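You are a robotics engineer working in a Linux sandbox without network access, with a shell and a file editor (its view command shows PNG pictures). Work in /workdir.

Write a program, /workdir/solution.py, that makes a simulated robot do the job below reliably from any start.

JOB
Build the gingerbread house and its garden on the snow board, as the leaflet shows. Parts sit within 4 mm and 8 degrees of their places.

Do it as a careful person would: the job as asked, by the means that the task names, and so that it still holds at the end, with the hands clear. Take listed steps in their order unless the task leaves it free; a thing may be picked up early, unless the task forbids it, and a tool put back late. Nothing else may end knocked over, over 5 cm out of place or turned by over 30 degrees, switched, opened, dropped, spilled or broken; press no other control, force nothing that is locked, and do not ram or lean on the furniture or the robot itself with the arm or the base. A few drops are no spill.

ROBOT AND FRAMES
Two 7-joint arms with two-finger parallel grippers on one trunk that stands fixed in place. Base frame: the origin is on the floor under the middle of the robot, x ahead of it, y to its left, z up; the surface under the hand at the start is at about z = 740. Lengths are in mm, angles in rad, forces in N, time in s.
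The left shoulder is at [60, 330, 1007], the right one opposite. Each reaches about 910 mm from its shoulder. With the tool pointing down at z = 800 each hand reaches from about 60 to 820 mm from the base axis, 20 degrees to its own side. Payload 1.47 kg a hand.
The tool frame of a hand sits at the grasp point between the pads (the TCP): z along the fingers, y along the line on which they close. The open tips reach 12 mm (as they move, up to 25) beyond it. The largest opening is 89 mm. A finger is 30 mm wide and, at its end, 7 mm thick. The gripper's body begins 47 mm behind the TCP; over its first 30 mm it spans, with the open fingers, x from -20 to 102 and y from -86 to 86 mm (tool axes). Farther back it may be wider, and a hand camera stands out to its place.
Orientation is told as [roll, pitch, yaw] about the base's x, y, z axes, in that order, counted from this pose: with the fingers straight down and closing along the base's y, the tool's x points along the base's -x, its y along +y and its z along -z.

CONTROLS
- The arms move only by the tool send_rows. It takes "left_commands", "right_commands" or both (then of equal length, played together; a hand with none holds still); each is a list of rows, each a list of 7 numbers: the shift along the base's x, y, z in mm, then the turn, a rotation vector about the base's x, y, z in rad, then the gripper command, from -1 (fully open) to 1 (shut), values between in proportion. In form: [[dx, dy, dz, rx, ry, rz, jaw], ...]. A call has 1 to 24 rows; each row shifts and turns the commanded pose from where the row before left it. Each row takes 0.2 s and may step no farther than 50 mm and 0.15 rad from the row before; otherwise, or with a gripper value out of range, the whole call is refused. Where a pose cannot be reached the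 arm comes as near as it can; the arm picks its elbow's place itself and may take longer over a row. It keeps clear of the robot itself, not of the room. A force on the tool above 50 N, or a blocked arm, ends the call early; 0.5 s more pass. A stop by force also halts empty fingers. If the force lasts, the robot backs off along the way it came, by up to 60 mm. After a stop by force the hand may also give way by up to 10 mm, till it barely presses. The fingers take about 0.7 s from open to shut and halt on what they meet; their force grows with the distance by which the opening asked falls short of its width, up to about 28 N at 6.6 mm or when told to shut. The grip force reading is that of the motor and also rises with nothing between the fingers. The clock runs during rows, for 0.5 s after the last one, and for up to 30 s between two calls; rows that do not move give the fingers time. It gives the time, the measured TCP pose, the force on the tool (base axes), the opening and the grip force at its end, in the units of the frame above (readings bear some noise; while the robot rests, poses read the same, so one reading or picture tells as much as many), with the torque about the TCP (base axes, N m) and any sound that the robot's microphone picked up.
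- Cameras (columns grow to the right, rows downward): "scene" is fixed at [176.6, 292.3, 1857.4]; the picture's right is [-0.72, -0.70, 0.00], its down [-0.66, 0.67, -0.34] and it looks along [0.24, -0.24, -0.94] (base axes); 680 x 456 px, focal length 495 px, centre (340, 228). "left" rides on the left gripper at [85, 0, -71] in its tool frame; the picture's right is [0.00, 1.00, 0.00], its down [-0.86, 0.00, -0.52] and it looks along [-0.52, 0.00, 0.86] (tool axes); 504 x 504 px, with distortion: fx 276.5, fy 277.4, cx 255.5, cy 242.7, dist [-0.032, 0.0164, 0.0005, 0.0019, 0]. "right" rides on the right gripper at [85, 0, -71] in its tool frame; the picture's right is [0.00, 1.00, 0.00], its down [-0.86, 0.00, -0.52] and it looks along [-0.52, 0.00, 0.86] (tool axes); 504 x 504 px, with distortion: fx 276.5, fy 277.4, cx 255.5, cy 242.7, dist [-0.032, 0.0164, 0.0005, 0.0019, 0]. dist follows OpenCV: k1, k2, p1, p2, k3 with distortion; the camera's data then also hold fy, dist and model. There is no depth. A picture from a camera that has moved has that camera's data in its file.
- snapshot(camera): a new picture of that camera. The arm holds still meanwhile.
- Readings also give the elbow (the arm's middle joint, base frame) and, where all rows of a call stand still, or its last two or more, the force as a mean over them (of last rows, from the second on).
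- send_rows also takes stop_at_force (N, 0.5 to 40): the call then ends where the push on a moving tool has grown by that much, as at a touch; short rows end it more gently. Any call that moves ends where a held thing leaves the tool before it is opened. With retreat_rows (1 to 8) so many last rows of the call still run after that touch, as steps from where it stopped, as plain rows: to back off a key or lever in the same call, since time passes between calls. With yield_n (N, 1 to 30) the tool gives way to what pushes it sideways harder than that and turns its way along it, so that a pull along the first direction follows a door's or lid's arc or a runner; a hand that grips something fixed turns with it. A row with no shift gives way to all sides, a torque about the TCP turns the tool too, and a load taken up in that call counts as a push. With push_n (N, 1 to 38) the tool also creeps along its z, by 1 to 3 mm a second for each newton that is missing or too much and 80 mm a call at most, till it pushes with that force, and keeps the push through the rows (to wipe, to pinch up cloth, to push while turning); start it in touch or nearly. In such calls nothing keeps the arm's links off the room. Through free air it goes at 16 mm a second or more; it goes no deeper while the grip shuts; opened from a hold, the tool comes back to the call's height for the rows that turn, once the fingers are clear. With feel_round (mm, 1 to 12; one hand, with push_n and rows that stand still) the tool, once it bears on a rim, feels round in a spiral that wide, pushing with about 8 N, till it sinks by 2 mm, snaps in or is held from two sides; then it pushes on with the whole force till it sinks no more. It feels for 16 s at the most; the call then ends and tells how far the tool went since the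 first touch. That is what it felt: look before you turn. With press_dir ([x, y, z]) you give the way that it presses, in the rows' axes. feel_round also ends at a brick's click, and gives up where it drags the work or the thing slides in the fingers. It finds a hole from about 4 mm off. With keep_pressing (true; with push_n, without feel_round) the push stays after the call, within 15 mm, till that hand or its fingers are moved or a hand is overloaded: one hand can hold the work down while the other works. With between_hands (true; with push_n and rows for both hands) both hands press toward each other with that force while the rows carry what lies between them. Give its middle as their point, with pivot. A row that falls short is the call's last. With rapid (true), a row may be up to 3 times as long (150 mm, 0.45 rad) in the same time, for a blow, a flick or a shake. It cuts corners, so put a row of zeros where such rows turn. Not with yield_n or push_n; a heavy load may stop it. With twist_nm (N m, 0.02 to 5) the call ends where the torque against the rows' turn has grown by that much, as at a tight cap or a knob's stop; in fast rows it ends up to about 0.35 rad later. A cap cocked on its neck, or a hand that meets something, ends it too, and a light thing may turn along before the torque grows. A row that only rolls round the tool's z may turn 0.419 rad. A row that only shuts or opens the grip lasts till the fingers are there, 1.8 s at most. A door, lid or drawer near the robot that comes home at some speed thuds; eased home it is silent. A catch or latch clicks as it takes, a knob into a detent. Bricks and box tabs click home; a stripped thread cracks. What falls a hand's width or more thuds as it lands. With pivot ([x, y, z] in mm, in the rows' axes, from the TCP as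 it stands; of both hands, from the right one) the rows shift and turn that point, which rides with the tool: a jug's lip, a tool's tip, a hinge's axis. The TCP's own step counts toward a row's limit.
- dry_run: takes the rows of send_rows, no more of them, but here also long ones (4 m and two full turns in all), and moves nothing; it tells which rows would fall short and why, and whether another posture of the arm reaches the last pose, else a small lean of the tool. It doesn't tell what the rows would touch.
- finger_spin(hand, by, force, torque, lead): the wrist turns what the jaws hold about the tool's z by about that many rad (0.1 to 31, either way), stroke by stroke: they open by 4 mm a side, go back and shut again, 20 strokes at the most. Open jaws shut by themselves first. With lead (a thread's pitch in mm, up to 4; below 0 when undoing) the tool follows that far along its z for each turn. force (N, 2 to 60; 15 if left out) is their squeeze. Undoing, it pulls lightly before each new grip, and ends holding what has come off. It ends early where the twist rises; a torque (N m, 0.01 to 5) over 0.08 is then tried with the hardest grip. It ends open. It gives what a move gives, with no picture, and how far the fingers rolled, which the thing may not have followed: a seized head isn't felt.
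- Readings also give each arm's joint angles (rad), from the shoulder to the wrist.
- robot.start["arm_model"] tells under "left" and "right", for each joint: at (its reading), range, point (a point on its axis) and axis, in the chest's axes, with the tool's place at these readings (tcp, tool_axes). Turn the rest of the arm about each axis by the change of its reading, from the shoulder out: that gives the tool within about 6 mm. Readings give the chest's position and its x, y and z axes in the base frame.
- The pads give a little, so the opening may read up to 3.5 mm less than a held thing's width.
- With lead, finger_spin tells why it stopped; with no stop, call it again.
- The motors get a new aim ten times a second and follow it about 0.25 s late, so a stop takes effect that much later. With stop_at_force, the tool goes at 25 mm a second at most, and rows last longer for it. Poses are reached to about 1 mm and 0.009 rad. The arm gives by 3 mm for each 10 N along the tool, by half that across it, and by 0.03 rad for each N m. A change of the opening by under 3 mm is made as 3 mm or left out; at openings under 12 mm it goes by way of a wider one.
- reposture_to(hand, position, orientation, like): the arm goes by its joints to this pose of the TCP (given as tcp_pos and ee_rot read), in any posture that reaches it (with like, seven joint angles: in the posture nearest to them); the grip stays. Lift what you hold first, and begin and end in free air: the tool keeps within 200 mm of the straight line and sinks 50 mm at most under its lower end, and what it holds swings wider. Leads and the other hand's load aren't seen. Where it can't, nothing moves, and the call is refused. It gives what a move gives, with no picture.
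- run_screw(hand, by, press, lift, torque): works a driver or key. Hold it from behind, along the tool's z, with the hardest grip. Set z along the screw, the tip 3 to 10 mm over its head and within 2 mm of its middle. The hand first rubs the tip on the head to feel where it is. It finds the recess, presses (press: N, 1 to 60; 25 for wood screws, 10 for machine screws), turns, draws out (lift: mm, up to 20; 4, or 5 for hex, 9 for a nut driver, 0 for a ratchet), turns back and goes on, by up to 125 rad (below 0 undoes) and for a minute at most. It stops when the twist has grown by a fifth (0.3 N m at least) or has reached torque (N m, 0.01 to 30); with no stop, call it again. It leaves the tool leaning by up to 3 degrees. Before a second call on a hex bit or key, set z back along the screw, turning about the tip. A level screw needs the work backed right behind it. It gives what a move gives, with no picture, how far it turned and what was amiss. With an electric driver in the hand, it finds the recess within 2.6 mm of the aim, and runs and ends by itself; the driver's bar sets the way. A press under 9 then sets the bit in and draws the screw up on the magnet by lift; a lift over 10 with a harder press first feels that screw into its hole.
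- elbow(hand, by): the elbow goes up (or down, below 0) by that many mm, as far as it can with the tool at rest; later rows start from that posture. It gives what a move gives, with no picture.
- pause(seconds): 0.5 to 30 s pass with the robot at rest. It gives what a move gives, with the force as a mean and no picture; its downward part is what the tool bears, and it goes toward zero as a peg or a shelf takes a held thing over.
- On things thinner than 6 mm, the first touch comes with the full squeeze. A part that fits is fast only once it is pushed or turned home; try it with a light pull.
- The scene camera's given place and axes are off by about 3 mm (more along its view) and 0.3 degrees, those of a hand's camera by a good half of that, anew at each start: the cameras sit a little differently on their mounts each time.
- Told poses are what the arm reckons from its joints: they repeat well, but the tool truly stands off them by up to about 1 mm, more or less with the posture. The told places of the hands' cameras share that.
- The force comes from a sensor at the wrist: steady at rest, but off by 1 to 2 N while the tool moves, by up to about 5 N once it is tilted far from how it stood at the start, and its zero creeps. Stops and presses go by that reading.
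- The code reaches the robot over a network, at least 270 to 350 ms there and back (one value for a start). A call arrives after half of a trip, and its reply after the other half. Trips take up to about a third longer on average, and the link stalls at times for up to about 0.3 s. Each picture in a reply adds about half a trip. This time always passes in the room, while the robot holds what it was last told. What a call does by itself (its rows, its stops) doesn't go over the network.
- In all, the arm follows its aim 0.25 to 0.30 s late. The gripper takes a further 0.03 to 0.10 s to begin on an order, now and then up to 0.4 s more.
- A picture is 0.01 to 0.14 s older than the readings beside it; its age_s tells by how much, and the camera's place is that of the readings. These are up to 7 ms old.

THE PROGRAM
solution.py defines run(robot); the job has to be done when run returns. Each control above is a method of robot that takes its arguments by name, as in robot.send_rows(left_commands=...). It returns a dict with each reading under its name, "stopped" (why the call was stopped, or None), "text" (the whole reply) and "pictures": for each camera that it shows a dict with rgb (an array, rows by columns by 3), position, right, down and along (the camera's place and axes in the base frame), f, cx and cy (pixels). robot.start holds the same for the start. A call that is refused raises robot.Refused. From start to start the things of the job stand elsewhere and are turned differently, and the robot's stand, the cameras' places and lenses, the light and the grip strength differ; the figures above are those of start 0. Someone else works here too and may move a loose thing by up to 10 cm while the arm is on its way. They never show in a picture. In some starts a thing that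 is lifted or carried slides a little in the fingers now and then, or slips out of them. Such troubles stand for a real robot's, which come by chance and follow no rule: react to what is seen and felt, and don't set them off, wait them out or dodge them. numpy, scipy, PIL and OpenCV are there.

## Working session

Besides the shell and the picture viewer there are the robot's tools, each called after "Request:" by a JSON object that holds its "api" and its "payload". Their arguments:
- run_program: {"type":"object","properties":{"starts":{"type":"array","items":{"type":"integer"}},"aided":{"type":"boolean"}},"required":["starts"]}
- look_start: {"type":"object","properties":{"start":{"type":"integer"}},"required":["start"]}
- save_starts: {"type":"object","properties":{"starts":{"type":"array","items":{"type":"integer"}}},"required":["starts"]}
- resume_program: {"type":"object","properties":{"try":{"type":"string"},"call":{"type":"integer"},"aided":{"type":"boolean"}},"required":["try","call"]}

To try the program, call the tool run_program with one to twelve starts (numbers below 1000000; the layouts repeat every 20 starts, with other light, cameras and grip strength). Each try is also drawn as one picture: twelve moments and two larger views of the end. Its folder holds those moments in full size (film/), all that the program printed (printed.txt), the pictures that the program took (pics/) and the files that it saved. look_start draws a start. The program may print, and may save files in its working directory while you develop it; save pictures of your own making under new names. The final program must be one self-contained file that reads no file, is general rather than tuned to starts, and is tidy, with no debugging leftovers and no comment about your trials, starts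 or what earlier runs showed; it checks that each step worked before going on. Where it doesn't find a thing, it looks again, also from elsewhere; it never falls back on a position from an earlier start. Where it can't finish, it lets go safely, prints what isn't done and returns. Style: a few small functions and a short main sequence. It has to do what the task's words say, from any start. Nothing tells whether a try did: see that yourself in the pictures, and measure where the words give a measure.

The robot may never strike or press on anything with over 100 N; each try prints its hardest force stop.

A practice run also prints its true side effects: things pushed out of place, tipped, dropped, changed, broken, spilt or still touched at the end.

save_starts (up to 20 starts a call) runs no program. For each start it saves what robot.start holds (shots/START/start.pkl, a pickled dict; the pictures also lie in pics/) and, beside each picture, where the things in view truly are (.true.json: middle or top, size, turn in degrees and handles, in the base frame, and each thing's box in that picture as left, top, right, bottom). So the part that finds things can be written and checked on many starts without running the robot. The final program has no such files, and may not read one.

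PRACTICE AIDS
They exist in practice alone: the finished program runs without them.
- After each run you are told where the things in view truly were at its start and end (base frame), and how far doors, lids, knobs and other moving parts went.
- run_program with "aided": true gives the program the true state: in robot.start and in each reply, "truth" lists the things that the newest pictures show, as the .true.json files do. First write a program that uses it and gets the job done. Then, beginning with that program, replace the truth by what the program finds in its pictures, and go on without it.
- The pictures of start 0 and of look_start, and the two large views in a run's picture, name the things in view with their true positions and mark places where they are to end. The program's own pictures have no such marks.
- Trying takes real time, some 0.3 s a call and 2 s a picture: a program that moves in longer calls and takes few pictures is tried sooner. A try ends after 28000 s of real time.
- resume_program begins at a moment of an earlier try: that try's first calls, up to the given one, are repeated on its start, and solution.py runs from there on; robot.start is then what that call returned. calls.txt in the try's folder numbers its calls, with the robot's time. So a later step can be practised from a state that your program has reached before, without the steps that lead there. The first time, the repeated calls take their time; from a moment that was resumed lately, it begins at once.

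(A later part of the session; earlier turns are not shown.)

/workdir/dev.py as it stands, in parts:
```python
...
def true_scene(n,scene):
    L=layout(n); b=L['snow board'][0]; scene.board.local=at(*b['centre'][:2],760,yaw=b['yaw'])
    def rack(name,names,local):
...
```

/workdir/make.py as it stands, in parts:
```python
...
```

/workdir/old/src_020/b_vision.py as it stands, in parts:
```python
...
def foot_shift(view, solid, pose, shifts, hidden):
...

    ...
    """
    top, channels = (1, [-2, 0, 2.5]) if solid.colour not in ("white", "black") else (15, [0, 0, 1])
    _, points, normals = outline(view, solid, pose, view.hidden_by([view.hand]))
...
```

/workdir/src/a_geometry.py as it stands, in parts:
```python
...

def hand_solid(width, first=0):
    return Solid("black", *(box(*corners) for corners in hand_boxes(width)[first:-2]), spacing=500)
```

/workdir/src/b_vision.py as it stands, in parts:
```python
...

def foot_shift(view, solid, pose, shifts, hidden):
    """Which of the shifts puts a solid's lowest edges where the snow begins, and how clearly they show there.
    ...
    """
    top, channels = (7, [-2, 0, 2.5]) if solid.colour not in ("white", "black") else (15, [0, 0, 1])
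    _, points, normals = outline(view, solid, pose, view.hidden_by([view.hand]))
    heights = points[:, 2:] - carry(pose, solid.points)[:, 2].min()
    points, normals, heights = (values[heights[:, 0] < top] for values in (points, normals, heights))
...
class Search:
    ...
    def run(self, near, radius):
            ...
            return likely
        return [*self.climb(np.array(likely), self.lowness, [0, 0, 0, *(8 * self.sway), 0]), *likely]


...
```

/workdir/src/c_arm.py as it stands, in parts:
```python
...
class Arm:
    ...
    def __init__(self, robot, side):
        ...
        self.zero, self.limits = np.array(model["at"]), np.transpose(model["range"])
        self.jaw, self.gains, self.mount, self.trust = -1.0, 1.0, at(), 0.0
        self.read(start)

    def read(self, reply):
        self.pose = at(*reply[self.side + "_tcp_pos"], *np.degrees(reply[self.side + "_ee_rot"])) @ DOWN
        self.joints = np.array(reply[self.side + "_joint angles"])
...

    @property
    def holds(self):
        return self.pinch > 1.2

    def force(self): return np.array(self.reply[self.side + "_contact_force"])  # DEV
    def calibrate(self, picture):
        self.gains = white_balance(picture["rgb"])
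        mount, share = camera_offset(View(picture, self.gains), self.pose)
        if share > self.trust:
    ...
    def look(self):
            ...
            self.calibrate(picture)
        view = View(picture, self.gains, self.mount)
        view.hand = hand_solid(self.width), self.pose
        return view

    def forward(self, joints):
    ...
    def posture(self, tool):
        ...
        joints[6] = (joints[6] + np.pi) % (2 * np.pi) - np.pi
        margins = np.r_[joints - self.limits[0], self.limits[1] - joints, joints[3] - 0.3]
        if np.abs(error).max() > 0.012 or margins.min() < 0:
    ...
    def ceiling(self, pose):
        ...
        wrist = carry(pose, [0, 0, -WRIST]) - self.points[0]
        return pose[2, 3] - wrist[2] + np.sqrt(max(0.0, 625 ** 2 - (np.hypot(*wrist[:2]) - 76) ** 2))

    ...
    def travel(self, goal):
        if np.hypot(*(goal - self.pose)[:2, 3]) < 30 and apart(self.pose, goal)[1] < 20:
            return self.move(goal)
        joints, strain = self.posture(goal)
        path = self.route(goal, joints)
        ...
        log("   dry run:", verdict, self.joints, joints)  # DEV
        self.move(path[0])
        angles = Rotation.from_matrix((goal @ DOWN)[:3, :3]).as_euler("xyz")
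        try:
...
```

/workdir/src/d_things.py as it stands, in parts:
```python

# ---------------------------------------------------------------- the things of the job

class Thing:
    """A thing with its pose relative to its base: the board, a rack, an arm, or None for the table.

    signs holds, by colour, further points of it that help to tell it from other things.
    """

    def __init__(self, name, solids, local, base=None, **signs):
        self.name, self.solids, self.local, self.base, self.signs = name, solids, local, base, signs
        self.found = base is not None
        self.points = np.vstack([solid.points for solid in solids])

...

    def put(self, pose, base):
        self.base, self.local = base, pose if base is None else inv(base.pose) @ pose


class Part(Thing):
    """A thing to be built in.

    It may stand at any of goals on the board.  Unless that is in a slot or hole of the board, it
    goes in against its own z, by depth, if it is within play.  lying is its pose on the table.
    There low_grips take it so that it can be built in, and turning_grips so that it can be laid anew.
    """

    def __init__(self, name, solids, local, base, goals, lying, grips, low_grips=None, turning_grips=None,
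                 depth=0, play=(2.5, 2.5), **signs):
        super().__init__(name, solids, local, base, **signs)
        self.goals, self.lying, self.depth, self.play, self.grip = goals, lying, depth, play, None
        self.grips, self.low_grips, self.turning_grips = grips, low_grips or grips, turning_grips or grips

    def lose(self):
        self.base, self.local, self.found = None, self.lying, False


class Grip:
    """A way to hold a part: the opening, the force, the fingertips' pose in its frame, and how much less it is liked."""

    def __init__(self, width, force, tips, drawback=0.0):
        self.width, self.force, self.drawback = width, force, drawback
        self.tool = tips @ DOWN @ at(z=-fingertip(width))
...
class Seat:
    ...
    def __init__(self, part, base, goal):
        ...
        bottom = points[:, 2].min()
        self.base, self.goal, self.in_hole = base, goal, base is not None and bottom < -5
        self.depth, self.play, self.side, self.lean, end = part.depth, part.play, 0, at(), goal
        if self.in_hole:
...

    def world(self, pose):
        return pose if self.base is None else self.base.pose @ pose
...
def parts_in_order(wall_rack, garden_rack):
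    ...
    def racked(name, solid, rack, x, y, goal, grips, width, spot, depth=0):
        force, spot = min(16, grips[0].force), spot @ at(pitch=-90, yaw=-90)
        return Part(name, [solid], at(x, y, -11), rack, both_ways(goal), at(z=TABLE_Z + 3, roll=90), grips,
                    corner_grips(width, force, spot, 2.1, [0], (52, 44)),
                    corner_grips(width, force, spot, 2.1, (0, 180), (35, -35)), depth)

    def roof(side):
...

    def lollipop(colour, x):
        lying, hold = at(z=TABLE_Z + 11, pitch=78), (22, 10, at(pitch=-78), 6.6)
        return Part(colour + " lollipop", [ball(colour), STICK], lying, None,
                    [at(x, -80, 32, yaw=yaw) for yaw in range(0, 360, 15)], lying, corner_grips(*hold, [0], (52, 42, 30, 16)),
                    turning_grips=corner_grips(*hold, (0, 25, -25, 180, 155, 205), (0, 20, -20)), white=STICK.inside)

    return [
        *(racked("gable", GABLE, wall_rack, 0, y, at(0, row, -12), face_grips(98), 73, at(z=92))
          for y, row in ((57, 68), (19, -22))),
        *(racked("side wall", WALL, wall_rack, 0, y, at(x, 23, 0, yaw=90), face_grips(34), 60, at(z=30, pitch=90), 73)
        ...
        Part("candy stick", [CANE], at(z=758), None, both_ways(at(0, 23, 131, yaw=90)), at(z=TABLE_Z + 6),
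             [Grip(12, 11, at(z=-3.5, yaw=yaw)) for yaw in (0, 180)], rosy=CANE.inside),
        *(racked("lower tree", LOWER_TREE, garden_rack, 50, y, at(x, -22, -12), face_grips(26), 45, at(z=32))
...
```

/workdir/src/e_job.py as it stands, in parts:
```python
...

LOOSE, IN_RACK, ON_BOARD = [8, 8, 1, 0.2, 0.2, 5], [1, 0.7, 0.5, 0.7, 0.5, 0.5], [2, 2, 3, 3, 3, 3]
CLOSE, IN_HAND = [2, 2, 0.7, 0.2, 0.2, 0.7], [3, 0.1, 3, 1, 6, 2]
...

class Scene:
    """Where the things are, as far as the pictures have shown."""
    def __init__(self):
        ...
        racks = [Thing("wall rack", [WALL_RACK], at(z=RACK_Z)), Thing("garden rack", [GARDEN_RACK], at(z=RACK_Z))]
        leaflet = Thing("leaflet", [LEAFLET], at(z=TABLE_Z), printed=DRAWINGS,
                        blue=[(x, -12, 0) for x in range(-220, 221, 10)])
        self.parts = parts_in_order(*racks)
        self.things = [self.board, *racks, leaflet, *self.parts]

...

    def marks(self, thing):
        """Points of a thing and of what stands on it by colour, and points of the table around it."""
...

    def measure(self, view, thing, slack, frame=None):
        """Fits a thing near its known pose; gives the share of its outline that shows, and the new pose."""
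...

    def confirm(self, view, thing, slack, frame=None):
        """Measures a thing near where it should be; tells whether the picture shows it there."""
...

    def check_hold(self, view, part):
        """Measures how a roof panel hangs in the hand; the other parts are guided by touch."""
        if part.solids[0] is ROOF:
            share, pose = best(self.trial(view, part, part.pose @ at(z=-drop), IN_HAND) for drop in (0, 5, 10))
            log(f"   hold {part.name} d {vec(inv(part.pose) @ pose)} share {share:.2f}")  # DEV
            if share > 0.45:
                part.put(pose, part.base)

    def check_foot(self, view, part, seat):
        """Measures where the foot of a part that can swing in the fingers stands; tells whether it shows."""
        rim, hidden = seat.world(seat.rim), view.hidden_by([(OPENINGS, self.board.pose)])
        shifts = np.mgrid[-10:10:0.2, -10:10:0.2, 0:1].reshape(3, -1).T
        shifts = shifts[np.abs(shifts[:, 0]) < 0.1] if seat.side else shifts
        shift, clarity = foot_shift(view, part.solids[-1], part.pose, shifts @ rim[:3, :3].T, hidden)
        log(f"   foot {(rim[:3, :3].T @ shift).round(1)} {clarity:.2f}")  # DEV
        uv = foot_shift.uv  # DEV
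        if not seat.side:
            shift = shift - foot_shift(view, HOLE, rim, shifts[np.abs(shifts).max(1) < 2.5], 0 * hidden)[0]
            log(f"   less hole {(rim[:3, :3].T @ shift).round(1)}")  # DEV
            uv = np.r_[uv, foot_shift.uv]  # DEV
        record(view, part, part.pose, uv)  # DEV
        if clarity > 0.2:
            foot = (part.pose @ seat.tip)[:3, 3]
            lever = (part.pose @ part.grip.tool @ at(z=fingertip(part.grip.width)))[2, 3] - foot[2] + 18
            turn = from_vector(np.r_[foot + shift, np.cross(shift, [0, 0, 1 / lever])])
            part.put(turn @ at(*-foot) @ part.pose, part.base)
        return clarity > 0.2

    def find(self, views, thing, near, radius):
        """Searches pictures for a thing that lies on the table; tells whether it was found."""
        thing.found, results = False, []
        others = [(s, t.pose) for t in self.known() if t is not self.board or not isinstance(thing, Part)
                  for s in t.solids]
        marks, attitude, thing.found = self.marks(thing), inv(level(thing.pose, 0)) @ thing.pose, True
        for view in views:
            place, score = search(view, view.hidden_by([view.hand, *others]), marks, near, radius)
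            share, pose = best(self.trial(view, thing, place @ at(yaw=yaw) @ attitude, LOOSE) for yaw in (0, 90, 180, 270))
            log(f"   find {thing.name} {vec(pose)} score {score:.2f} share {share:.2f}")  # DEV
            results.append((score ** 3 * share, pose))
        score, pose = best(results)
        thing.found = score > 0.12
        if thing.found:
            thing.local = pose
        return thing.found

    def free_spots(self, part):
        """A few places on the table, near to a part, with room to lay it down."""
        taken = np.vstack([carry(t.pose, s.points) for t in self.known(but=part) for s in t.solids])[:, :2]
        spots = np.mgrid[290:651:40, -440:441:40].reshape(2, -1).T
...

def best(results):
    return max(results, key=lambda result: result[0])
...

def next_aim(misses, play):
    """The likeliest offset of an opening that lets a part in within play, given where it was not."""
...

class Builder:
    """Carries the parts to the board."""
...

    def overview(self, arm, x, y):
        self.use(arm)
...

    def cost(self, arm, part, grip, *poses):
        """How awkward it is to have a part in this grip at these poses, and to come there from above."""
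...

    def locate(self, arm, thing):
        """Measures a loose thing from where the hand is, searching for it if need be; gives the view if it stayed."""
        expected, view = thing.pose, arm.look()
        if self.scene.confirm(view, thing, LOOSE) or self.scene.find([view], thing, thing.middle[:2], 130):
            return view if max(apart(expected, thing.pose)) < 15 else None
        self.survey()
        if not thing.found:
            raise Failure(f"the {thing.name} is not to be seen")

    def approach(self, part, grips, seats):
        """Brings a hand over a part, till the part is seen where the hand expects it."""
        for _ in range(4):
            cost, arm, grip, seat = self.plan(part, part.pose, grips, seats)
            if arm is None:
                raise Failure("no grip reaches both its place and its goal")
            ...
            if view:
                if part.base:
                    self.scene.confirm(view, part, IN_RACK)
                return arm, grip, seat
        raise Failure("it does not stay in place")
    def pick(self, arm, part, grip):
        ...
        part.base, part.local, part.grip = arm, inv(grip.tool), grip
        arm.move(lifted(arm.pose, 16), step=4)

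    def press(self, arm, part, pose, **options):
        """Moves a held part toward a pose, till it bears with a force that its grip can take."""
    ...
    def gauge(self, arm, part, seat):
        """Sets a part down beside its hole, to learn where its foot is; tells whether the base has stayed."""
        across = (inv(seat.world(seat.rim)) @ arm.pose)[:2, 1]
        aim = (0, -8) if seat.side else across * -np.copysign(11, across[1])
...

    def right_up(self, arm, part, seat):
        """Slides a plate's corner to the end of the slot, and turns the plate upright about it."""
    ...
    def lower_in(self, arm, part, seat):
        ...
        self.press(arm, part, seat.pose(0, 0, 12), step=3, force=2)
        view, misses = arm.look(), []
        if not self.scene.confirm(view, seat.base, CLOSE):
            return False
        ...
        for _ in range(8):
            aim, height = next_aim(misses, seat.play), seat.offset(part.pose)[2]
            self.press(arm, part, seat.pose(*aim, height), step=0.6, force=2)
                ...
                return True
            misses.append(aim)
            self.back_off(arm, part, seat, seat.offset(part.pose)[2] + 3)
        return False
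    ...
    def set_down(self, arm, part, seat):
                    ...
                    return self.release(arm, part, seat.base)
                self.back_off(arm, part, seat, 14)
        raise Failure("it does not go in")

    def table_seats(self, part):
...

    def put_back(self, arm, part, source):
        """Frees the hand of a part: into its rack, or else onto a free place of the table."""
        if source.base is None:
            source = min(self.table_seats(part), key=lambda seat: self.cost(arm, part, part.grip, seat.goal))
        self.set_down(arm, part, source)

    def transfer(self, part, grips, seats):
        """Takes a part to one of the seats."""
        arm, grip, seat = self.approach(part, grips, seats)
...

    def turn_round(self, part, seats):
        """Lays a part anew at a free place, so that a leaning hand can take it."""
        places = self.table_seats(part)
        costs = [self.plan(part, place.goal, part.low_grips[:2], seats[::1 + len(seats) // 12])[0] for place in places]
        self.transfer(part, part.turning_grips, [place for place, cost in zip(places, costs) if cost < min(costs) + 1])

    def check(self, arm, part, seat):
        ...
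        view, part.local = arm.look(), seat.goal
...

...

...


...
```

```bash
cd /workdir; cat > ed.py <<'E'
def sub(path, old, new, count=1):
    s=open(path).read(); assert old in s, (path, old[:60]); open(path,'w').write(s.replace(old,new,count))
def cut(path, a, b, new):
    s=open(path).read(); i=s.index(a); j=s.index(b,i) if b else len(s); open(path,'w').write(s[:i]+new+s[j:])
A,B,C,D,E,F='src/a_geometry.py','src/b_vision.py','src/c_arm.py','src/d_things.py','src/e_job.py','src/f_dev.py'
E
python3 - <<'EOF'
from ed import *
sub(B,'top, channels = (7,','top, channels = (1,')
sub(B,'def foot_shift(view, solid, pose, shifts, hidden):','def foot_shift(view, solid, pose, foot, shifts, hidden):')
sub(B,'heights = points[:, 2:] - carry(pose, solid.points)[:, 2].min()','heights = carry(inv(foot), points)[:, 2:]')
# ---- arm
sub(C,'''        self.jaw, self.gains, self.mount, self.trust = -1.0, 1.0, at(), 0.0
        self.read(start)
''','''        self.read(start)
        self.jaw, self.gains, self.trust = -1.0, 1.0, 0.0
        self.mount = inv(self.pose) @ told_pose(start["pictures"][side])
''')
sub(C,'return self.pinch > 1.2','return self.pinch > 1.2 and self.width > 3')
sub(C,'mount, share = camera_offset(View(picture, self.gains), self.pose)','mount, share = camera_mount(View(picture, self.gains, self.pose @ self.mount), self.pose)')
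sub(C,'view = View(picture, self.gains, self.mount)','view = View(picture, self.gains, self.pose @ self.mount)')
sub(C,'joints[3] - 0.3]','joints[3] - 0.75]')
sub(C,'625 ** 2','615 ** 2')
sub(C,'''        self.move(path[0])
        angles''','''        with suppress(Failure):
            self.move(path[0])
        angles''')
sub(C,'''        if np.hypot(*(goal - self.pose)[:2, 3]) < 30 and apart(self.pose, goal)[1] < 20:
            return self.move(goal)
''','''        if np.hypot(*(goal - self.pose)[:2, 3]) < 30 and apart(self.pose, goal)[1] < 20:
            return self.move(goal)
''')
# ---- things
cut(D,'class Part(Thing):','class Grip:','''class Part(Thing):
    """A thing to be built in.

    It may stand at any of goals on the board.  Unless that is in a slot or hole of the board, it
    goes in against its own z, by depth, if it is within play.  lying is its pose on the table.
    There low_grips take it so that it can be built in, or at least be stood up at one of stands,
    and turning_grips so that it can be laid anew.  freedom tells whether it can come to lie rolled and pitched.
    """

    def __init__(self, name, solids, local, base, goals, lying, grips, low_grips=None, turning_grips=None,
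                 depth=0, play=(2.5, 2.5), freedom=(1, 1), **signs):
        super().__init__(name, solids, local, base, **signs)
        self.goals, self.lying, self.depth, self.play, self.freedom = goals, lying, depth, play, freedom
        self.grips, self.low_grips, self.turning_grips = grips, low_grips or [], turning_grips or grips
        self.home, self.stands, self.grip = (base, local), [], None

    def lose(self):
        """Forgets all but where it was last."""
        self.put(at(*self.middle[:2]) @ self.lying, None)
        self.found, self.sway = False, self.freedom


''')
sub(D,'        self.found = base is not None\n','        self.found, self.sway = base is not None, (0, 0)\n')
sub(D,'''        self.base, self.goal, self.in_hole = base, goal, base is not None and bottom < -5
''','''        self.base, self.goal, self.in_hole, self.misses = base, goal, base is not None and bottom < -5, []
''')
sub(D,'''        return Part(name, [solid], at(x, y, -11), rack, both_ways(goal), at(z=TABLE_Z + 3, roll=90), grips,
                    corner_grips(width, force, spot, 2.1, [0], (52, 44)),
                    corner_grips(width, force, spot, 2.1, (0, 180), (35, -35)), depth)
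''','''        part = Part(name, [solid], at(x, y, -11), rack, both_ways(goal), at(z=TABLE_Z + 3, roll=90), grips,
                    corner_grips(width, force, spot, 2.1, [0], (52, 44)),
                    corner_grips(width, force, spot, 2.1, (0, 180), (35, -35)), depth)
        if solid is WALL:
            part.stands = [at(x, -82, 50, yaw=yaw) @ at(30, pitch=-90) for x in (-85, 85) for yaw in (0, 180)]
        return part
''')
cut(D,'    def lollipop(colour, x):','    return [\n        *(racked("gable"','''    def lollipop(colour, x):
        lying, hold = at(z=TABLE_Z + 11, pitch=78), (22, 17, at(pitch=-78), 6.6)
        part = Part(colour + " lollipop", [ball(colour), STICK], lying, None,
                    [at(x, -80, 32, yaw=yaw) for yaw in range(0, 360, 15)], lying, [], corner_grips(*hold, [0], (52, 43)),
                    corner_grips(*hold, (0, 25, -25, 180, 155, 205), (0, 20, -20)), freedom=(0, 1), white=STICK.inside)
        part.lose()
        return part

''')
sub(D,'for yaw in (0, 180)], rosy=CANE.inside)','for yaw in (0, 180)], freedom=(0, 1), rosy=CANE.inside)')
EOF
python3 - <<'E'
from dev import *
import itertools
W=WALL; spot=at(z=30,pitch=90)@at(pitch=-90,yaw=-90)
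for g in corner_grips(60,16,spot,2.1,[0],(52,)): print('wall tool z in part',g.tool[:3,2].round(2),'tool y',g.tool[:3,1].round(2),'x',g.tool[:3,0].round(2))
for g in corner_grips(60,16,at(z=92)@at(pitch=-90,yaw=-90),2.1,[0],(52,)): print('gable tool z in part',g.tool[:3,2].round(2),'tool y',g.tool[:3,1].round(2),'x',g.tool[:3,0].round(2))
G=at(85,-82,50)@at(30,pitch=-90); p=carry(G,W.points); print(p.min(0),p.max(0),G[:3,:3].round())
E
```

```text
wall tool z in part [-0.79 -0.62 -0.  ] tool y [ 0.  0. -1.] x [-0.62  0.79  0.  ]
gable tool z in part [ 0.   -0.62 -0.79] tool y [1. 0. 0.] x [-0.    0.79 -0.62]
[ 55. -85. -12.] [115. -79. 112.] [[ 0.  0. -1.]
 [ 0.  1.  0.]
 [ 1.  0.  0.]]
```

```bash
cd /workdir; grep -h -A1 "fit \(wall\|garden\) rack" runs/020*/log.txt | grep "fit" | grep -v "fit \(wall\|garden\) rack" | sed 's/.*fit \(.*\) d .*share \([0-9.]*\).*/\1 \2/' | awk '{k=$1; v=$NF; a[k]=a[k]" "v} END{for(k in a) print k,a[k]}'
python3 - <<'EOF'
from ed import *
# ---- things
sub(D,'''    def put(self, pose, base):
        self.base, self.local = base, pose if base is None else inv(base.pose) @ pose
''','''    @property
    def slack(self):
        return LOOSE

    def put(self, pose, base):
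        self.base, self.local = base, pose if base is None else inv(base.pose) @ pose
''')
sub(D,'''    def lose(self):
''','''    @property
    def slack(self):
        return TUMBLED if self.sway[0] and self.pose[2, :3] @ self.lying[2, :3] < 0.999 else LOOSE

    def lose(self):
''')
sub(D,'''# ---------------------------------------------------------------- the things of the job

''','''# ---------------------------------------------------------------- the things of the job

# How far a thing may be from its known pose: mm along and degrees about three axes.
LOOSE, TUMBLED, CLOSE = [8, 8, 0.6, 0.2, 0.2, 5], [5, 5, 3, 4, 4, 5], [1.5, 1.5, 0.6, 0.2, 0.2, 0.6]
IN_SLOT, ON_BOARD, IN_HAND = [1, 0.7, 0.5, 1.5, 0.5, 0.5], [2, 2, 3, 3, 3, 3], [3, 0.1, 3, 1, 6, 2]


''')
cut(D,'''        self.base, self.goal, self.in_hole, self.misses''','''    def world(self, pose):''','''        self.base, self.goal, self.in_hole, self.misses = base, goal, base is not None and bottom < -5, []
        self.depth, self.play, self.side, self.lean, end = part.depth, part.play, 0, at(), goal
        self.doubt = 2 + 1.5 * np.array(part.play)
        if self.in_hole:
            foot = points[points[:, 2] < bottom + 3]
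            (x, y, _), half = (foot.min(0) + foot.max(0)) / 2, np.ptp(foot[:, 0]) / 2
            self.depth = -bottom
            if half < 5:
                self.play, self.doubt, end = (0.7, 0.7), (3.5, 2.2), level(goal, bottom)
                self.beside = 0, -np.copysign(11, goal[1, 1])
            else:
                self.play, self.doubt, self.beside, self.side = (20, 0.6), (30, 2.8), (0, -8), 1 if x > -1 else -1
                self.lean = at(x=-3.5 * self.side, pitch=self.side * np.degrees(3 / half))
                end = at(x + self.side * half, y, bottom)
        self.tip, self.rim = inv(goal) @ end, end @ at(z=self.depth)

    def next_aim(self):
        """The likeliest offset of the opening, given where it was missed and how surely."""
        spots = np.mgrid[-8:8.1:0.25, -8:8.1:0.25].transpose(1, 2, 0)
        chance = (1 + ((spots / self.doubt) ** 2).sum(2)) ** -3

        def hits(aim):
            return np.exp(-(((spots - aim) / self.play) ** 4).sum(2))

        for *miss, certainty in self.misses:
            chance *= 1 - certainty * hits(miss)
        return spots.reshape(-1, 2)[cv2.filter2D(chance, -1, hits(0), borderType=cv2.BORDER_CONSTANT).argmax()]

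''')
# ---- scene
cut(E,'LOOSE, IN_RACK, ON_BOARD','class Scene','''ALIKE = [{"ginger", "chocolate"}, {"wood", "baked", "yellow"}, {"white", "snow", "striped"},
         {"red", "pink", "rosy", "striped"}, {"green"}]
HOVER = 70


''')
sub(E,'''        leaflet = Thing("leaflet", [LEAFLET], at(z=TABLE_Z), printed=DRAWINGS,
                        blue=[(x, -12, 0) for x in range(-220, 221, 10)])''','''        self.leaflet = Thing("leaflet", [LEAFLET], at(z=TABLE_Z), printed=DRAWINGS,
                             blue=[(x, -12, 0) for x in range(-220, 221, 10)])''')
sub(E,'*racks, leaflet, *self.parts]','*racks, self.leaflet, *self.parts]')
cut(E,'    def marks(self, thing):','    def measure(','')
cut(E,'    def confirm(self, view','    def check_hold','''    def confirm(self, view, thing, slack, least=0.45, variants=(at(),)):
        """Measures a thing near where it should be, or near variants of that; tells whether the picture shows it."""
        share, pose = best(self.trial(view, thing, thing.pose @ variant, slack, rounds=1) for variant in variants)
        log(f"   fit {thing.name} d {vec(inv(thing.pose) @ pose)} share {share:.2f} n {fit.total}", error(thing, pose) if isinstance(thing, Part) else "")  # DEV
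        record(view, thing, pose)  # DEV
        if share > least:
            thing.put(pose, thing.base)
        return share > least

''')
cut(E,'    def measure(self, view','    def confirm(','''    def trial(self, view, thing, pose, slack, rounds=2):
        """Fits a thing near a pose; gives the share of its outline that shows, and the better pose."""
        before, held = thing.local, isinstance(thing.base, Arm)
        for _ in range(rounds):
            thing.put(pose, thing.base)
            frame = thing.base.pose @ at(z=15) if held else level(pose, pose[2, 3])
            outlines = [o for t in self.group(thing) for o in self.outlines(view, t)]
            motion, share = fit(view, outlines, frame, slack, squash=0.03 * held)
            pose = motion @ pose
        thing.local = before
        return share, pose

''')
cut(E,'    def check_foot(self','def best(','''    def check_foot(self, view, part, seat):
        """Measures where the foot of a part that can swing in the fingers stands; gives how far it was off."""
        rim, foot = seat.world(seat.rim), part.pose @ seat.tip
        shifts = np.mgrid[0:1, -12:12:0.2, 0:1] if seat.side else np.mgrid[-20:20:0.2, -5:5:0.2, 0:1]
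        shifts, hidden = shifts.reshape(3, -1).T @ rim[:3, :3].T, view.hidden_by([(OPENINGS, self.board.pose)])
        shift, clarity = foot_shift(view, part.solids[-1], part.pose, foot, shifts, hidden)
        log(f"   foot {(rim[:3, :3].T @ shift).round(1)} {clarity:.2f}")  # DEV
        uv = foot_shift.uv  # DEV
        if not seat.side:
            shift = shift - foot_shift(view, HOLE, rim, rim, shifts[np.linalg.norm(shifts, axis=1) < 5], 0 * hidden)[0]
            log(f"   less hole {(rim[:3, :3].T @ shift).round(1)}")  # DEV
            uv = np.r_[uv, foot_shift.uv]  # DEV
        record(view, part, part.pose, uv)  # DEV
        if clarity < 0.2:
            return 0.0 if seat.side else np.inf
        lever = (part.pose @ part.grip.tool @ at(z=fingertip(part.grip.width)))[2, 3] - foot[2, 3] + 18
        turn = from_vector(np.r_[foot[:3, 3] + shift, np.cross(shift, [0, 0, 1 / lever])])
        part.put(turn @ at(*-foot[:3, 3]) @ part.pose, part.base)
        return np.linalg.norm(shift)

    def relief(self, but):
        """The heights of the table and of the known things on it."""
        heights = np.full((700, 550), TABLE_Z, np.float32)
        faces = [carry(t.pose, face[0]) for t in self.known(but) for s in t.solids for face in s.faces]
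        for face in sorted(faces, key=lambda face: face[:, 2].mean()):
            cv2.fillPoly(heights, [cells(face).round().astype(np.int32)], face[:, 2].mean())
        return heights

    def marks(self, thing, plan):
        """Points of a thing and of what stands on it by colour, and points of the table around it."""
        marks = {}
        for t in self.group(thing):
            for colour, points in [(t.solids[0].colour, t.solids[0].inside), *t.signs.items()]:
                marks.setdefault(colour, []).extend(carry(t.pose, points))
        margin = carry(thing.pose, thing.points)[:, None, :2] + circle(8 if any(thing.sway) else 14, sides=8)
        ring = cv2.convexHull(np.float32(margin.reshape(-1, 2)))[:, 0]
        marks.setdefault("blue", Solid("blue", slab([ring], TABLE_Z + 6, TABLE_Z + 6), spacing=1).points)
        return {colour: carry(inv(plan), np.random.default_rng(0).permutation(points)[:70]) for colour, points in marks.items()}

    def chances(self, view, thing, colours):
        """Where a view shows these colours, other than on known things; those may stand in for the blue table."""
        def cover(things):
            return view.hidden_by([(s, t.pose) for t in things for s in t.solids])

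        known, maps = self.known(but=thing), {}
        for colour in colours:
            alike = [t for t in known if t is self.leaflet or any({colour, s.colour} <= kind for kind in ALIKE for s in t.solids)]
            maps[colour] = view.maps[colour] * (1 - 0.75 * cover(alike))
        maps["blue"] = np.maximum(view.maps["blue"], cover(known) * (0.9 - maps[thing.solids[0].colour]))
        return {colour: np.where(view.hidden_by([view.hand]) > 0, np.float32(0.1), m) for colour, m in maps.items()}

    def find(self, views, thing, near, radius):
        """Searches pictures for a loose thing; tells whether it was found.  Board and racks are rather shifted than turned."""
        steady, before, thing.found = thing.found and not isinstance(thing, Part), thing.local, False
        dump_find(self, views, thing, near, radius)  # DEV
        start = thing.local = thing.lying if any(thing.sway) else before
        plan = at(*carry(start, thing.points).mean(0))
        body, marks = carry(inv(plan) @ start, thing.points), self.marks(thing, plan)
        search = Search(views, [self.chances(view, thing, marks) for view in views], marks, plan[2, 3],
                        body[::1 + len(body) // 150], self.relief(but=thing), thing.sway)
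        thing.found, results = True, []
        for rank, place in enumerate(search.run(near, radius)):
            thing.local, likeness, shares = at(*place) @ inv(plan) @ start, search.likeness(place[None])[:, 0], np.zeros(len(views))
            slack = thing.slack
            for index in np.argsort(likeness):
                shares[index], pose = self.trial(views[index], thing, thing.pose, slack)
                if shares[index] > 0.35:
                    thing.local = pose
            doubt = (1.15 if slack is TUMBLED or rank > 4 else 1) * (2 if steady and apart(before, thing.pose)[1] > 45 else 1)
            results.append((pooled(likeness ** 2 * shares) / doubt, thing.local))
            log(f"   find {thing.name} {vec(thing.pose)} like {likeness.round(2)} shares {shares.round(2)} -> {results[-1][0]:.2f}", error(thing) if isinstance(thing, Part) else "", level=2)  # DEV
        score, pose = best(results)
        thing.found, thing.local = score > 0.16, pose if score > 0.16 else before
        log(f"   found {thing.name} {vec(pose)} {score:.2f}", error(thing, pose) if isinstance(thing, Part) else "")  # DEV
        return thing.found

    def find_seated(self, views, part):
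        """Looks whether a lost part stands at its goal or in its rack after all."""
        before = part.local
        for part.base, part.local in ((self.board, part.goals[0]), part.home):
            if part.base and any([self.confirm(view, part, ON_BOARD, 0.5) for view in views]):
                part.found = True
                return True
        part.base, part.local = None, before
        return False

    def is_built(self, part):
        gaps = [(np.linalg.norm(carry(goal, part.solids[0].middle) - carry(part.local, part.solids[0].middle)),
                 apart(goal, part.local)[1]) for goal in part.goals]
        return part.base is self.board and any(gap < 5.5 and angle < 8 for gap, angle in gaps)

    def free_spots(self, part):
        """A few places on the table, near to a part, with room to lay it down."""
        room = 2 * cv2.distanceTransform(np.uint8(self.relief(but=part) <= TABLE_Z), cv2.DIST_L2, 5)
        spots, chosen = np.mgrid[300:641:20, -440:441:20].reshape(2, -1).T, []
        merit = np.minimum(sample(room, cells(spots)), np.ptp(part.points, axis=0).max() / 2 + 60)
        merit -= np.hypot(*(spots - part.middle[:2]).T) / 30
        for _ in range(3):
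            chosen.append(spots[merit.argmax()])
            merit[np.hypot(*(spots - chosen[-1]).T) < 110] = -np.inf
        return chosen

    def clearance(self, tool, width, but):
        """The least gap between a hand and the things around it, at a pose and on the way up from it."""
        boxes = hand_boxes(width)
        heights = carry(tool, boxes[:, CORNERS])[..., 2].min(1) - TABLE_Z
        if heights.min() < 0:
            return 0.0
        points = np.vstack([carry(t.pose, np.r_[s.points[::2], s.inside[::2]]) for t in self.known(but) for s in t.solids])
        points = points[(np.linalg.norm(points - tool[:3, 3], axis=1) < 330) & (points[:, 2] > TABLE_Z + heights.min() + 0.2)]
        points = np.vstack([carry(inv(lifted(tool, height)), points) for height in (0, 25, 50)])
        outside = np.maximum(boxes[:, None, :3] - points, points - boxes[:, None, 3:])
        return np.linalg.norm(outside.clip(0), axis=2).min(initial=heights[4:].min() - 10)


''')
sub(A,'def hand_solid(','''CORNERS = [(x, y, z) for x in (0, 3) for y in (1, 4) for z in (2, 5)]


def hand_solid(''')
sub(E,'''            share, pose = best(self.trial(view, part, part.pose @ at(z=-drop), IN_HAND) for drop in (0, 5, 10))
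            log(f"   hold {part.name} d {vec(inv(part.pose) @ pose)} share {share:.2f}")  # DEV
            if share > 0.45:
                part.put(pose, part.base)
''','''            for drops in ((0, 5, 10), (0,)):
                self.confirm(view, part, IN_HAND, variants=[at(z=-drop) for drop in drops])
''')
# ---- builder
cut(E,'def next_aim(misses','class Builder','')
cut(E,'    def overview(self','    def cost(','''    def overview(self, arm, pose):
        self.use(arm)
        if all(part.base is not arm for part in self.scene.parts):
            arm.set_width(89)
        arm.travel(pose @ DOWN)
        return arm.look()

    def survey(self):
        """Finds what is missing on the table, from further places if need be."""
        for x, y in ((375, 170), (500, 330), (300, 100)):
            views = [self.overview(arm, at(x, y * arm.sign, 1180, yaw=12 * arm.sign)) for arm in self.arms[::-1]]
            for thing in self.scene.things:
                if not thing.found:
                    self.scene.find(views, thing, (520, 0), 650)
            if all(thing.found for thing in self.scene.things):
                break

    def look_around(self, part):
        """Searches for a part from two sides of where it was last; tells whether it was found."""
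        spot = part.middle[:2]
        arm = self.arms[int(spot[1] < 0)]
        x, y = spot - arm.points[0, :2]
        above = at(*arm.points[0, :2], 1040, yaw=np.degrees(np.arctan2(y, x))) @ at(np.clip(np.hypot(x, y), 300, 580))
        views = [self.overview(arm, above @ at(yaw=turn * arm.sign)) for turn in (40, 140)]
        part.lose()
        return self.scene.find_seated(views, part) or self.scene.find(views, part, spot, 250)

    def recover(self, part):
        """Finds a part that is not where it should be."""
        if not self.look_around(part):
            self.survey()
            if not (part.found and self.look_around(part)):
                raise Failure("it is not to be seen")

''')
cut(E,'    def locate(self','    def approach(','''    def locate(self, arm, thing):
        """Measures a loose thing from where the hand is, searching for it if need be; gives the view if it stayed."""
        expected, view, scene = thing.pose, arm.look(), self.scene
        if isinstance(thing, Part):
            seen = scene.confirm(view, thing, thing.slack, 0.45 if any(thing.sway) else 0.65)
        else:
            seen = scene.confirm(view, thing, CLOSE, 0.7) or scene.confirm(view, thing, LOOSE)
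        if seen or scene.find([view], thing, thing.middle[:2], 130):
            return view if max(apart(expected, thing.pose)) < 15 else None
        self.survey()
        if not thing.found:
            raise Failure(f"the {thing.name} is not to be seen")

''')
sub(E,'''                if part.base:
                    self.scene.confirm(view, part, IN_RACK)
''','''                if part.base and not self.scene.confirm(view, part, IN_SLOT, 0.35, [at(roll=lean) for lean in (0, -6, 6)]):
                    part.lose()
                    raise Failure("it is not in its place")
''')
cut(E,'''        across = (inv(seat.world(seat.rim))''','    def right_up','''        self.press(arm, part, seat.pose(*seat.beside, 12), step=4, force=2)
        height, view = self.touch(arm, part, seat, seat.beside, 8)[2], arm.look()
        stayed = self.scene.confirm(view, seat.base, CLOSE)
        log(f"   gauge {seat.offset(part.pose).round(1)}", error(part))  # DEV
        part.put(lifted(part.pose, -seat.offset(part.pose)[2]), arm)
        swing = self.scene.check_foot(view, part, seat) if part.grip.width > 10 else 0
        if stayed and (height < -6 or swing > 10):
            raise Failure("it hangs askew in the fingers")
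        return stayed

    def find_hole(self, arm, part, seat):
        """Dips a part's tip where the hole is likeliest, till it sinks in."""
        for _ in range(8):
            aim = seat.next_aim()
            arm.move(lifted(arm.pose, 3.5), seat.pose(*aim, 2.5) @ inv(part.local), step=4)
            x, y, z = self.touch(arm, part, seat, aim, 5)
            if z < -2.5:
                return True
            part.put(lifted(part.pose, -np.clip(z, -0.4, 0.4)), arm)
            seat.misses.append((x, y, 0.85))
        return False

''')
sub(E,'''        view, misses = arm.look(), []
''','''        view = arm.look()
''')
sub(E,'next_aim(misses, seat.play), seat.offset','seat.next_aim(), seat.offset')
sub(E,'            misses.append(aim)\n','            seat.misses.append((*aim, 0.85))\n')
sub(E,'''                self.back_off(arm, part, seat, 14)
''','''                self.back_off(arm, part, seat, 14)
                seat.misses = [(x, y, 0.7 * certainty) for x, y, certainty in seat.misses]
''')
cut(E,'    def put_back(self','    def transfer(','''    def put_back(self, arm, part, source):
        """Frees the hand of a part: into the slot that it came from, or else onto a free place of the table."""
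        seats = [source] if source.base else self.table_seats(part)
        cost, seat = min(((self.cost(arm, part, part.grip, seat.world(seat.goal)), seat) for seat in seats), key=lambda o: o[0])
        if cost < np.inf:
            self.set_down(arm, part, seat)

''')
cut(E,'    def turn_round(self','    def let_go','''    def turn_round(self, part, seats):
        """Lays a part anew at a free place, so that a leaning hand can take it."""
        places = self.table_seats(part)
        costs = [self.plan(part, place.goal, part.low_grips or part.grips, seats[::1 + len(seats) // 12])[0] for place in places]
        self.transfer(part, part.turning_grips, [place for place, cost in zip(places, costs) if cost < min(costs) + 1])

    def check(self, arm, part, seat):
        """Looks whether a part has stayed where it was put."""
        view, part.local = arm.look(), seat.goal
        self.scene.confirm(view, seat.base, CLOSE)
        if not self.scene.confirm(view, part, ON_BOARD, 0.3):
            part.lose()

    def advance(self, part):
        """Takes the next step toward having a part at its goal."""
        if not (part.base or part).found:
            return self.survey() if part.base else self.recover(part)
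        lies = part.base is None and abs(part.pose[2, :3] @ part.lying[2, :3]) > 0.5
        grips = part.low_grips if lies and part.low_grips else part.grips
        seats = [Seat(part, self.scene.board, goal) for goal in (part.stands if lies and part.stands else part.goals)]
        if lies and self.plan(part, part.pose, grips, seats)[0] > 4:
            return self.turn_round(part, seats)
        arm, seat = self.transfer(part, grips, seats)
        self.check(arm, part, seat)

    def build(self, part):
        """Builds a part in, beginning anew after a mishap; tells whether it is at its goal."""
        for _ in range(8):
            log(f"== {part.name}")  # DEV
            try:
                self.advance(part)
            except Failure as trouble:
                print(f"Trouble with the {part.name}: {trouble}")
                log("   FAIL", trouble, error(part))  # DEV
                self.let_go()
            if self.scene.is_built(part):
                return True
        return False

''')
cut(E,'    for part in builder.scene.parts:\n        if builder.scene.parts.index','    for arm in builder.arms:\n        arm.park()','''    for index, part in enumerate(builder.scene.parts):
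        if not wanted(builder, index): continue  # DEV
        if not builder.build(part):
            print("Not built in:", ", ".join(p.name for p in builder.scene.parts[index:]))
            if give_up(builder, part): continue  # DEV
            break
''')
sub(E,'''    for arm in builder.arms:
        arm.park()
''','''    for arm in builder.arms:
        with suppress(Failure):
            arm.park()
''')
sub(E,'''        arm.move(lifted(arm.pose, 16), step=4)
''','''        arm.move(lifted(arm.pose, 16), step=4)
        arm_drop(part)  # DEV
''')
# ---- dev
sub(F,'''def log(*a):
    print(f"[{STATE['t']:6.1f} c{STATE['calls']} p{STATE['pic']}]", *a, file=LOG, flush=True)''','''LOG2 = open("log2.txt", "w") if LOG else None
def log(*a, level=1):
    if LOG or os.environ.get("NOLOG") != "0": print(f"[{STATE['t']:6.1f} c{STATE['calls']} p{STATE['pic']}]", *a, file=LOG if level == 1 else LOG2, flush=True)''')
sub(F,'''            r = getattr(s.robot, name)(**kw)
''','''            if name == "send_rows" and STATE.get("drop") is not None:
                key = [k for k in kw if k.endswith("commands")][0]; rows = kw[key]; n = min(STATE["drop"], len(rows) - 1); STATE["drop"] = None
                wide = float(np.interp(STATE["dropw"] + 12, JAW_WIDTHS, JAW_COMMANDS))
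                getattr(s.robot, name)(**{key: rows[:n - 1] + [[*r[:6], wide] for r in rows[n - 1:n + 2]]})
                r = s.robot.send_rows(**{key: [[0, 0, 0, 0, 0, 0, rows[0][6]]] * 3}); r["stopped"] = f"test drop in row {n} of {len(rows)}"
            else: r = getattr(s.robot, name)(**kw)
''')
sub(F,'ONLY = range(16)\n','''CONFIG = {}
def config(builder):
    if "cfg" not in STATE:
        b = builder.scene.board.pose[:2, 3]; key = min(BOARDS, key=lambda k: np.hypot(*(b - BOARDS[k])))
        STATE["cfg"], STATE["parts"] = CONFIG.get(key, {}), builder.scene.parts; STATE["rng"] = np.random.default_rng(int(b[0] * 1000)); log("layout", key, STATE["cfg"])
    return STATE["cfg"]
def wanted(builder, index): return index in config(builder).get("only", range(16))
def give_up(builder, part):
    log("GIVE UP", part.name)
    if not part.found: builder.scene.things.remove(part)
    return bool(config(builder))
def arm_drop(part):
    index = STATE["parts"].index(part)
    if index in STATE["cfg"].get("drop", []):
        STATE["cfg"]["drop"].remove(index); STATE["drop"] = int(STATE["rng"].choice([4, 5, 6, 7, 8, 9, 11, 13, 16, 20])); STATE["dropw"] = part.grip.width
def dump_find(scene, views, thing, near, radius):
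    if not LOG: return
    STATE.setdefault("finds", []).append(dict(index=scene.things.index(thing), near=near, radius=radius, truth=STATE["truth"],
        things=[(t.name, t.pose, scene.things.index(t.base) if isinstance(t.base, Thing) else None, t.found, t.sway) for t in scene.things],
        views=[(v.pic, v.gains, v.pose, v.width, v.hand[1]) for v in views]))
    pickle.dump(STATE["finds"], open("finds.pkl", "wb"))
''')
sub(C,'        view.hand = hand_solid(self.width), self.pose\n','        view.hand = hand_solid(self.width), self.pose\n        view.pic, view.gains, view.width = STATE["pic"], self.gains, self.width  # DEV\n')
cut(F,'def error(part):','def finish','''def error(part, pose=None):
    pose = part.pose if pose is None else pose
    name = TRUE_NAME.get(part.name, TRUE_NAME.get(part.name.split()[-1], part.name))
    pts = np.vstack([s.points for s in part.solids]); mid = carry(pose, (pts.min(0) + pts.max(0)) / 2)
    ts = [t for t in STATE["truth"] if t["name"] == name]
    if not ts: return "true: -"
    t = min(ts, key=lambda t: np.linalg.norm(t["centre"] - mid))
    return f"true: {(pose[:3, :3].T @ (t['centre'] - mid)).round(1)} yaw {(t['yaw'] - heading(pose) + 90) % 180 - 90:.0f} tilt {t['tilt']}/{np.degrees(np.arccos(pose[2, 2])):.0f}"
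''')
EOF
python3 - <<'E'
import sys; sys.path.insert(0,'.')
from dev import layout
from ed import *
b={n:tuple(layout(n)['snow board'][0]['centre'][:2]) for n in range(20)}
sub(F,'CONFIG = {}\n','BOARDS = '+str(b)+'\nCONFIG = {}\n'); print(b)
E
cat t6.py; python3 make.py
```

```text
side  0.77 0.67 0.25 0.29 0.62 0.68 0.67 0.64 0.78 0.60 0.64 0.61 0.54 0.61
gable  0.61 0.72 0.84 0.75 0.73 0.80 0.68 0.74 0.80 0.80 0.80 0.36 0.77
fence  0.61 0.71 0.56 0.58 0.84 0.71 0.70 0.84 0.86 0.61 0.76 0.68
lower  0.80 0.90 0.96 0.77 0.75 0.74 0.80 0.72 0.84 0.88 0.84 0.73
upper  0.56 0.53 0.73 0.72 0.53 0.47 0.89 0.76 0.65 0.72 0.94 0.84
door  0.69 0.96 0.68 0.64 0.71
{0: (415.0, 99.0), 1: (426.0, -66.0), 2: (407.0, 52.0), 3: (506.0, -10.0), 4: (467.0, 92.0), 5: (483.0, 38.0), 6: (510.0, -63.0), 7: (431.0, 6.0), 8: (449.0, 100.0), 9: (525.0, -2.0), 10: (453.0, 2.0), 11: (377.0, 68.0), 12: (424.0, 61.0), 13: (471.0, 8.0), 14: (516.0, 88.0), 15: (479.0, 57.0), 16: (385.0, 15.0), 17: (464.0, 63.0), 18: (555.0, 96.0), 19: (396.0, 40.0)}
from dev import *
import dev
quiet=len(sys.argv)<2
if quiet: dev.log=lambda *a:None
for n in (map(int,sys.argv[1:]) if not quiet else range(100,110)):
    vs=survey_views(f'runs/012_start{n}'); sc=Scene(); tr=Scene(); true_scene(n,tr); t=time.time(); out=[]
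    for th,tt in zip(sc.things,tr.things):
        if th.base is None:
            ok=sc.find(vs,th,(520,0),650)
            cands=[q for q in tr.things if q.name==tt.name]
            d=min((apart(th.pose,q.pose) for q in cands))
            out.append(f"{th.name[:4]} {'' if ok else 'MISS '}"+(f"{d[0]:.0f}/{d[1]:.0f}" if th.name not in('leaflet','candy stick') else str(vec(th.pose)[[0,1,5]].round())))
    print(n,' | '.join(out),f'{time.time()-t:.0f}s')
1372 lines
```

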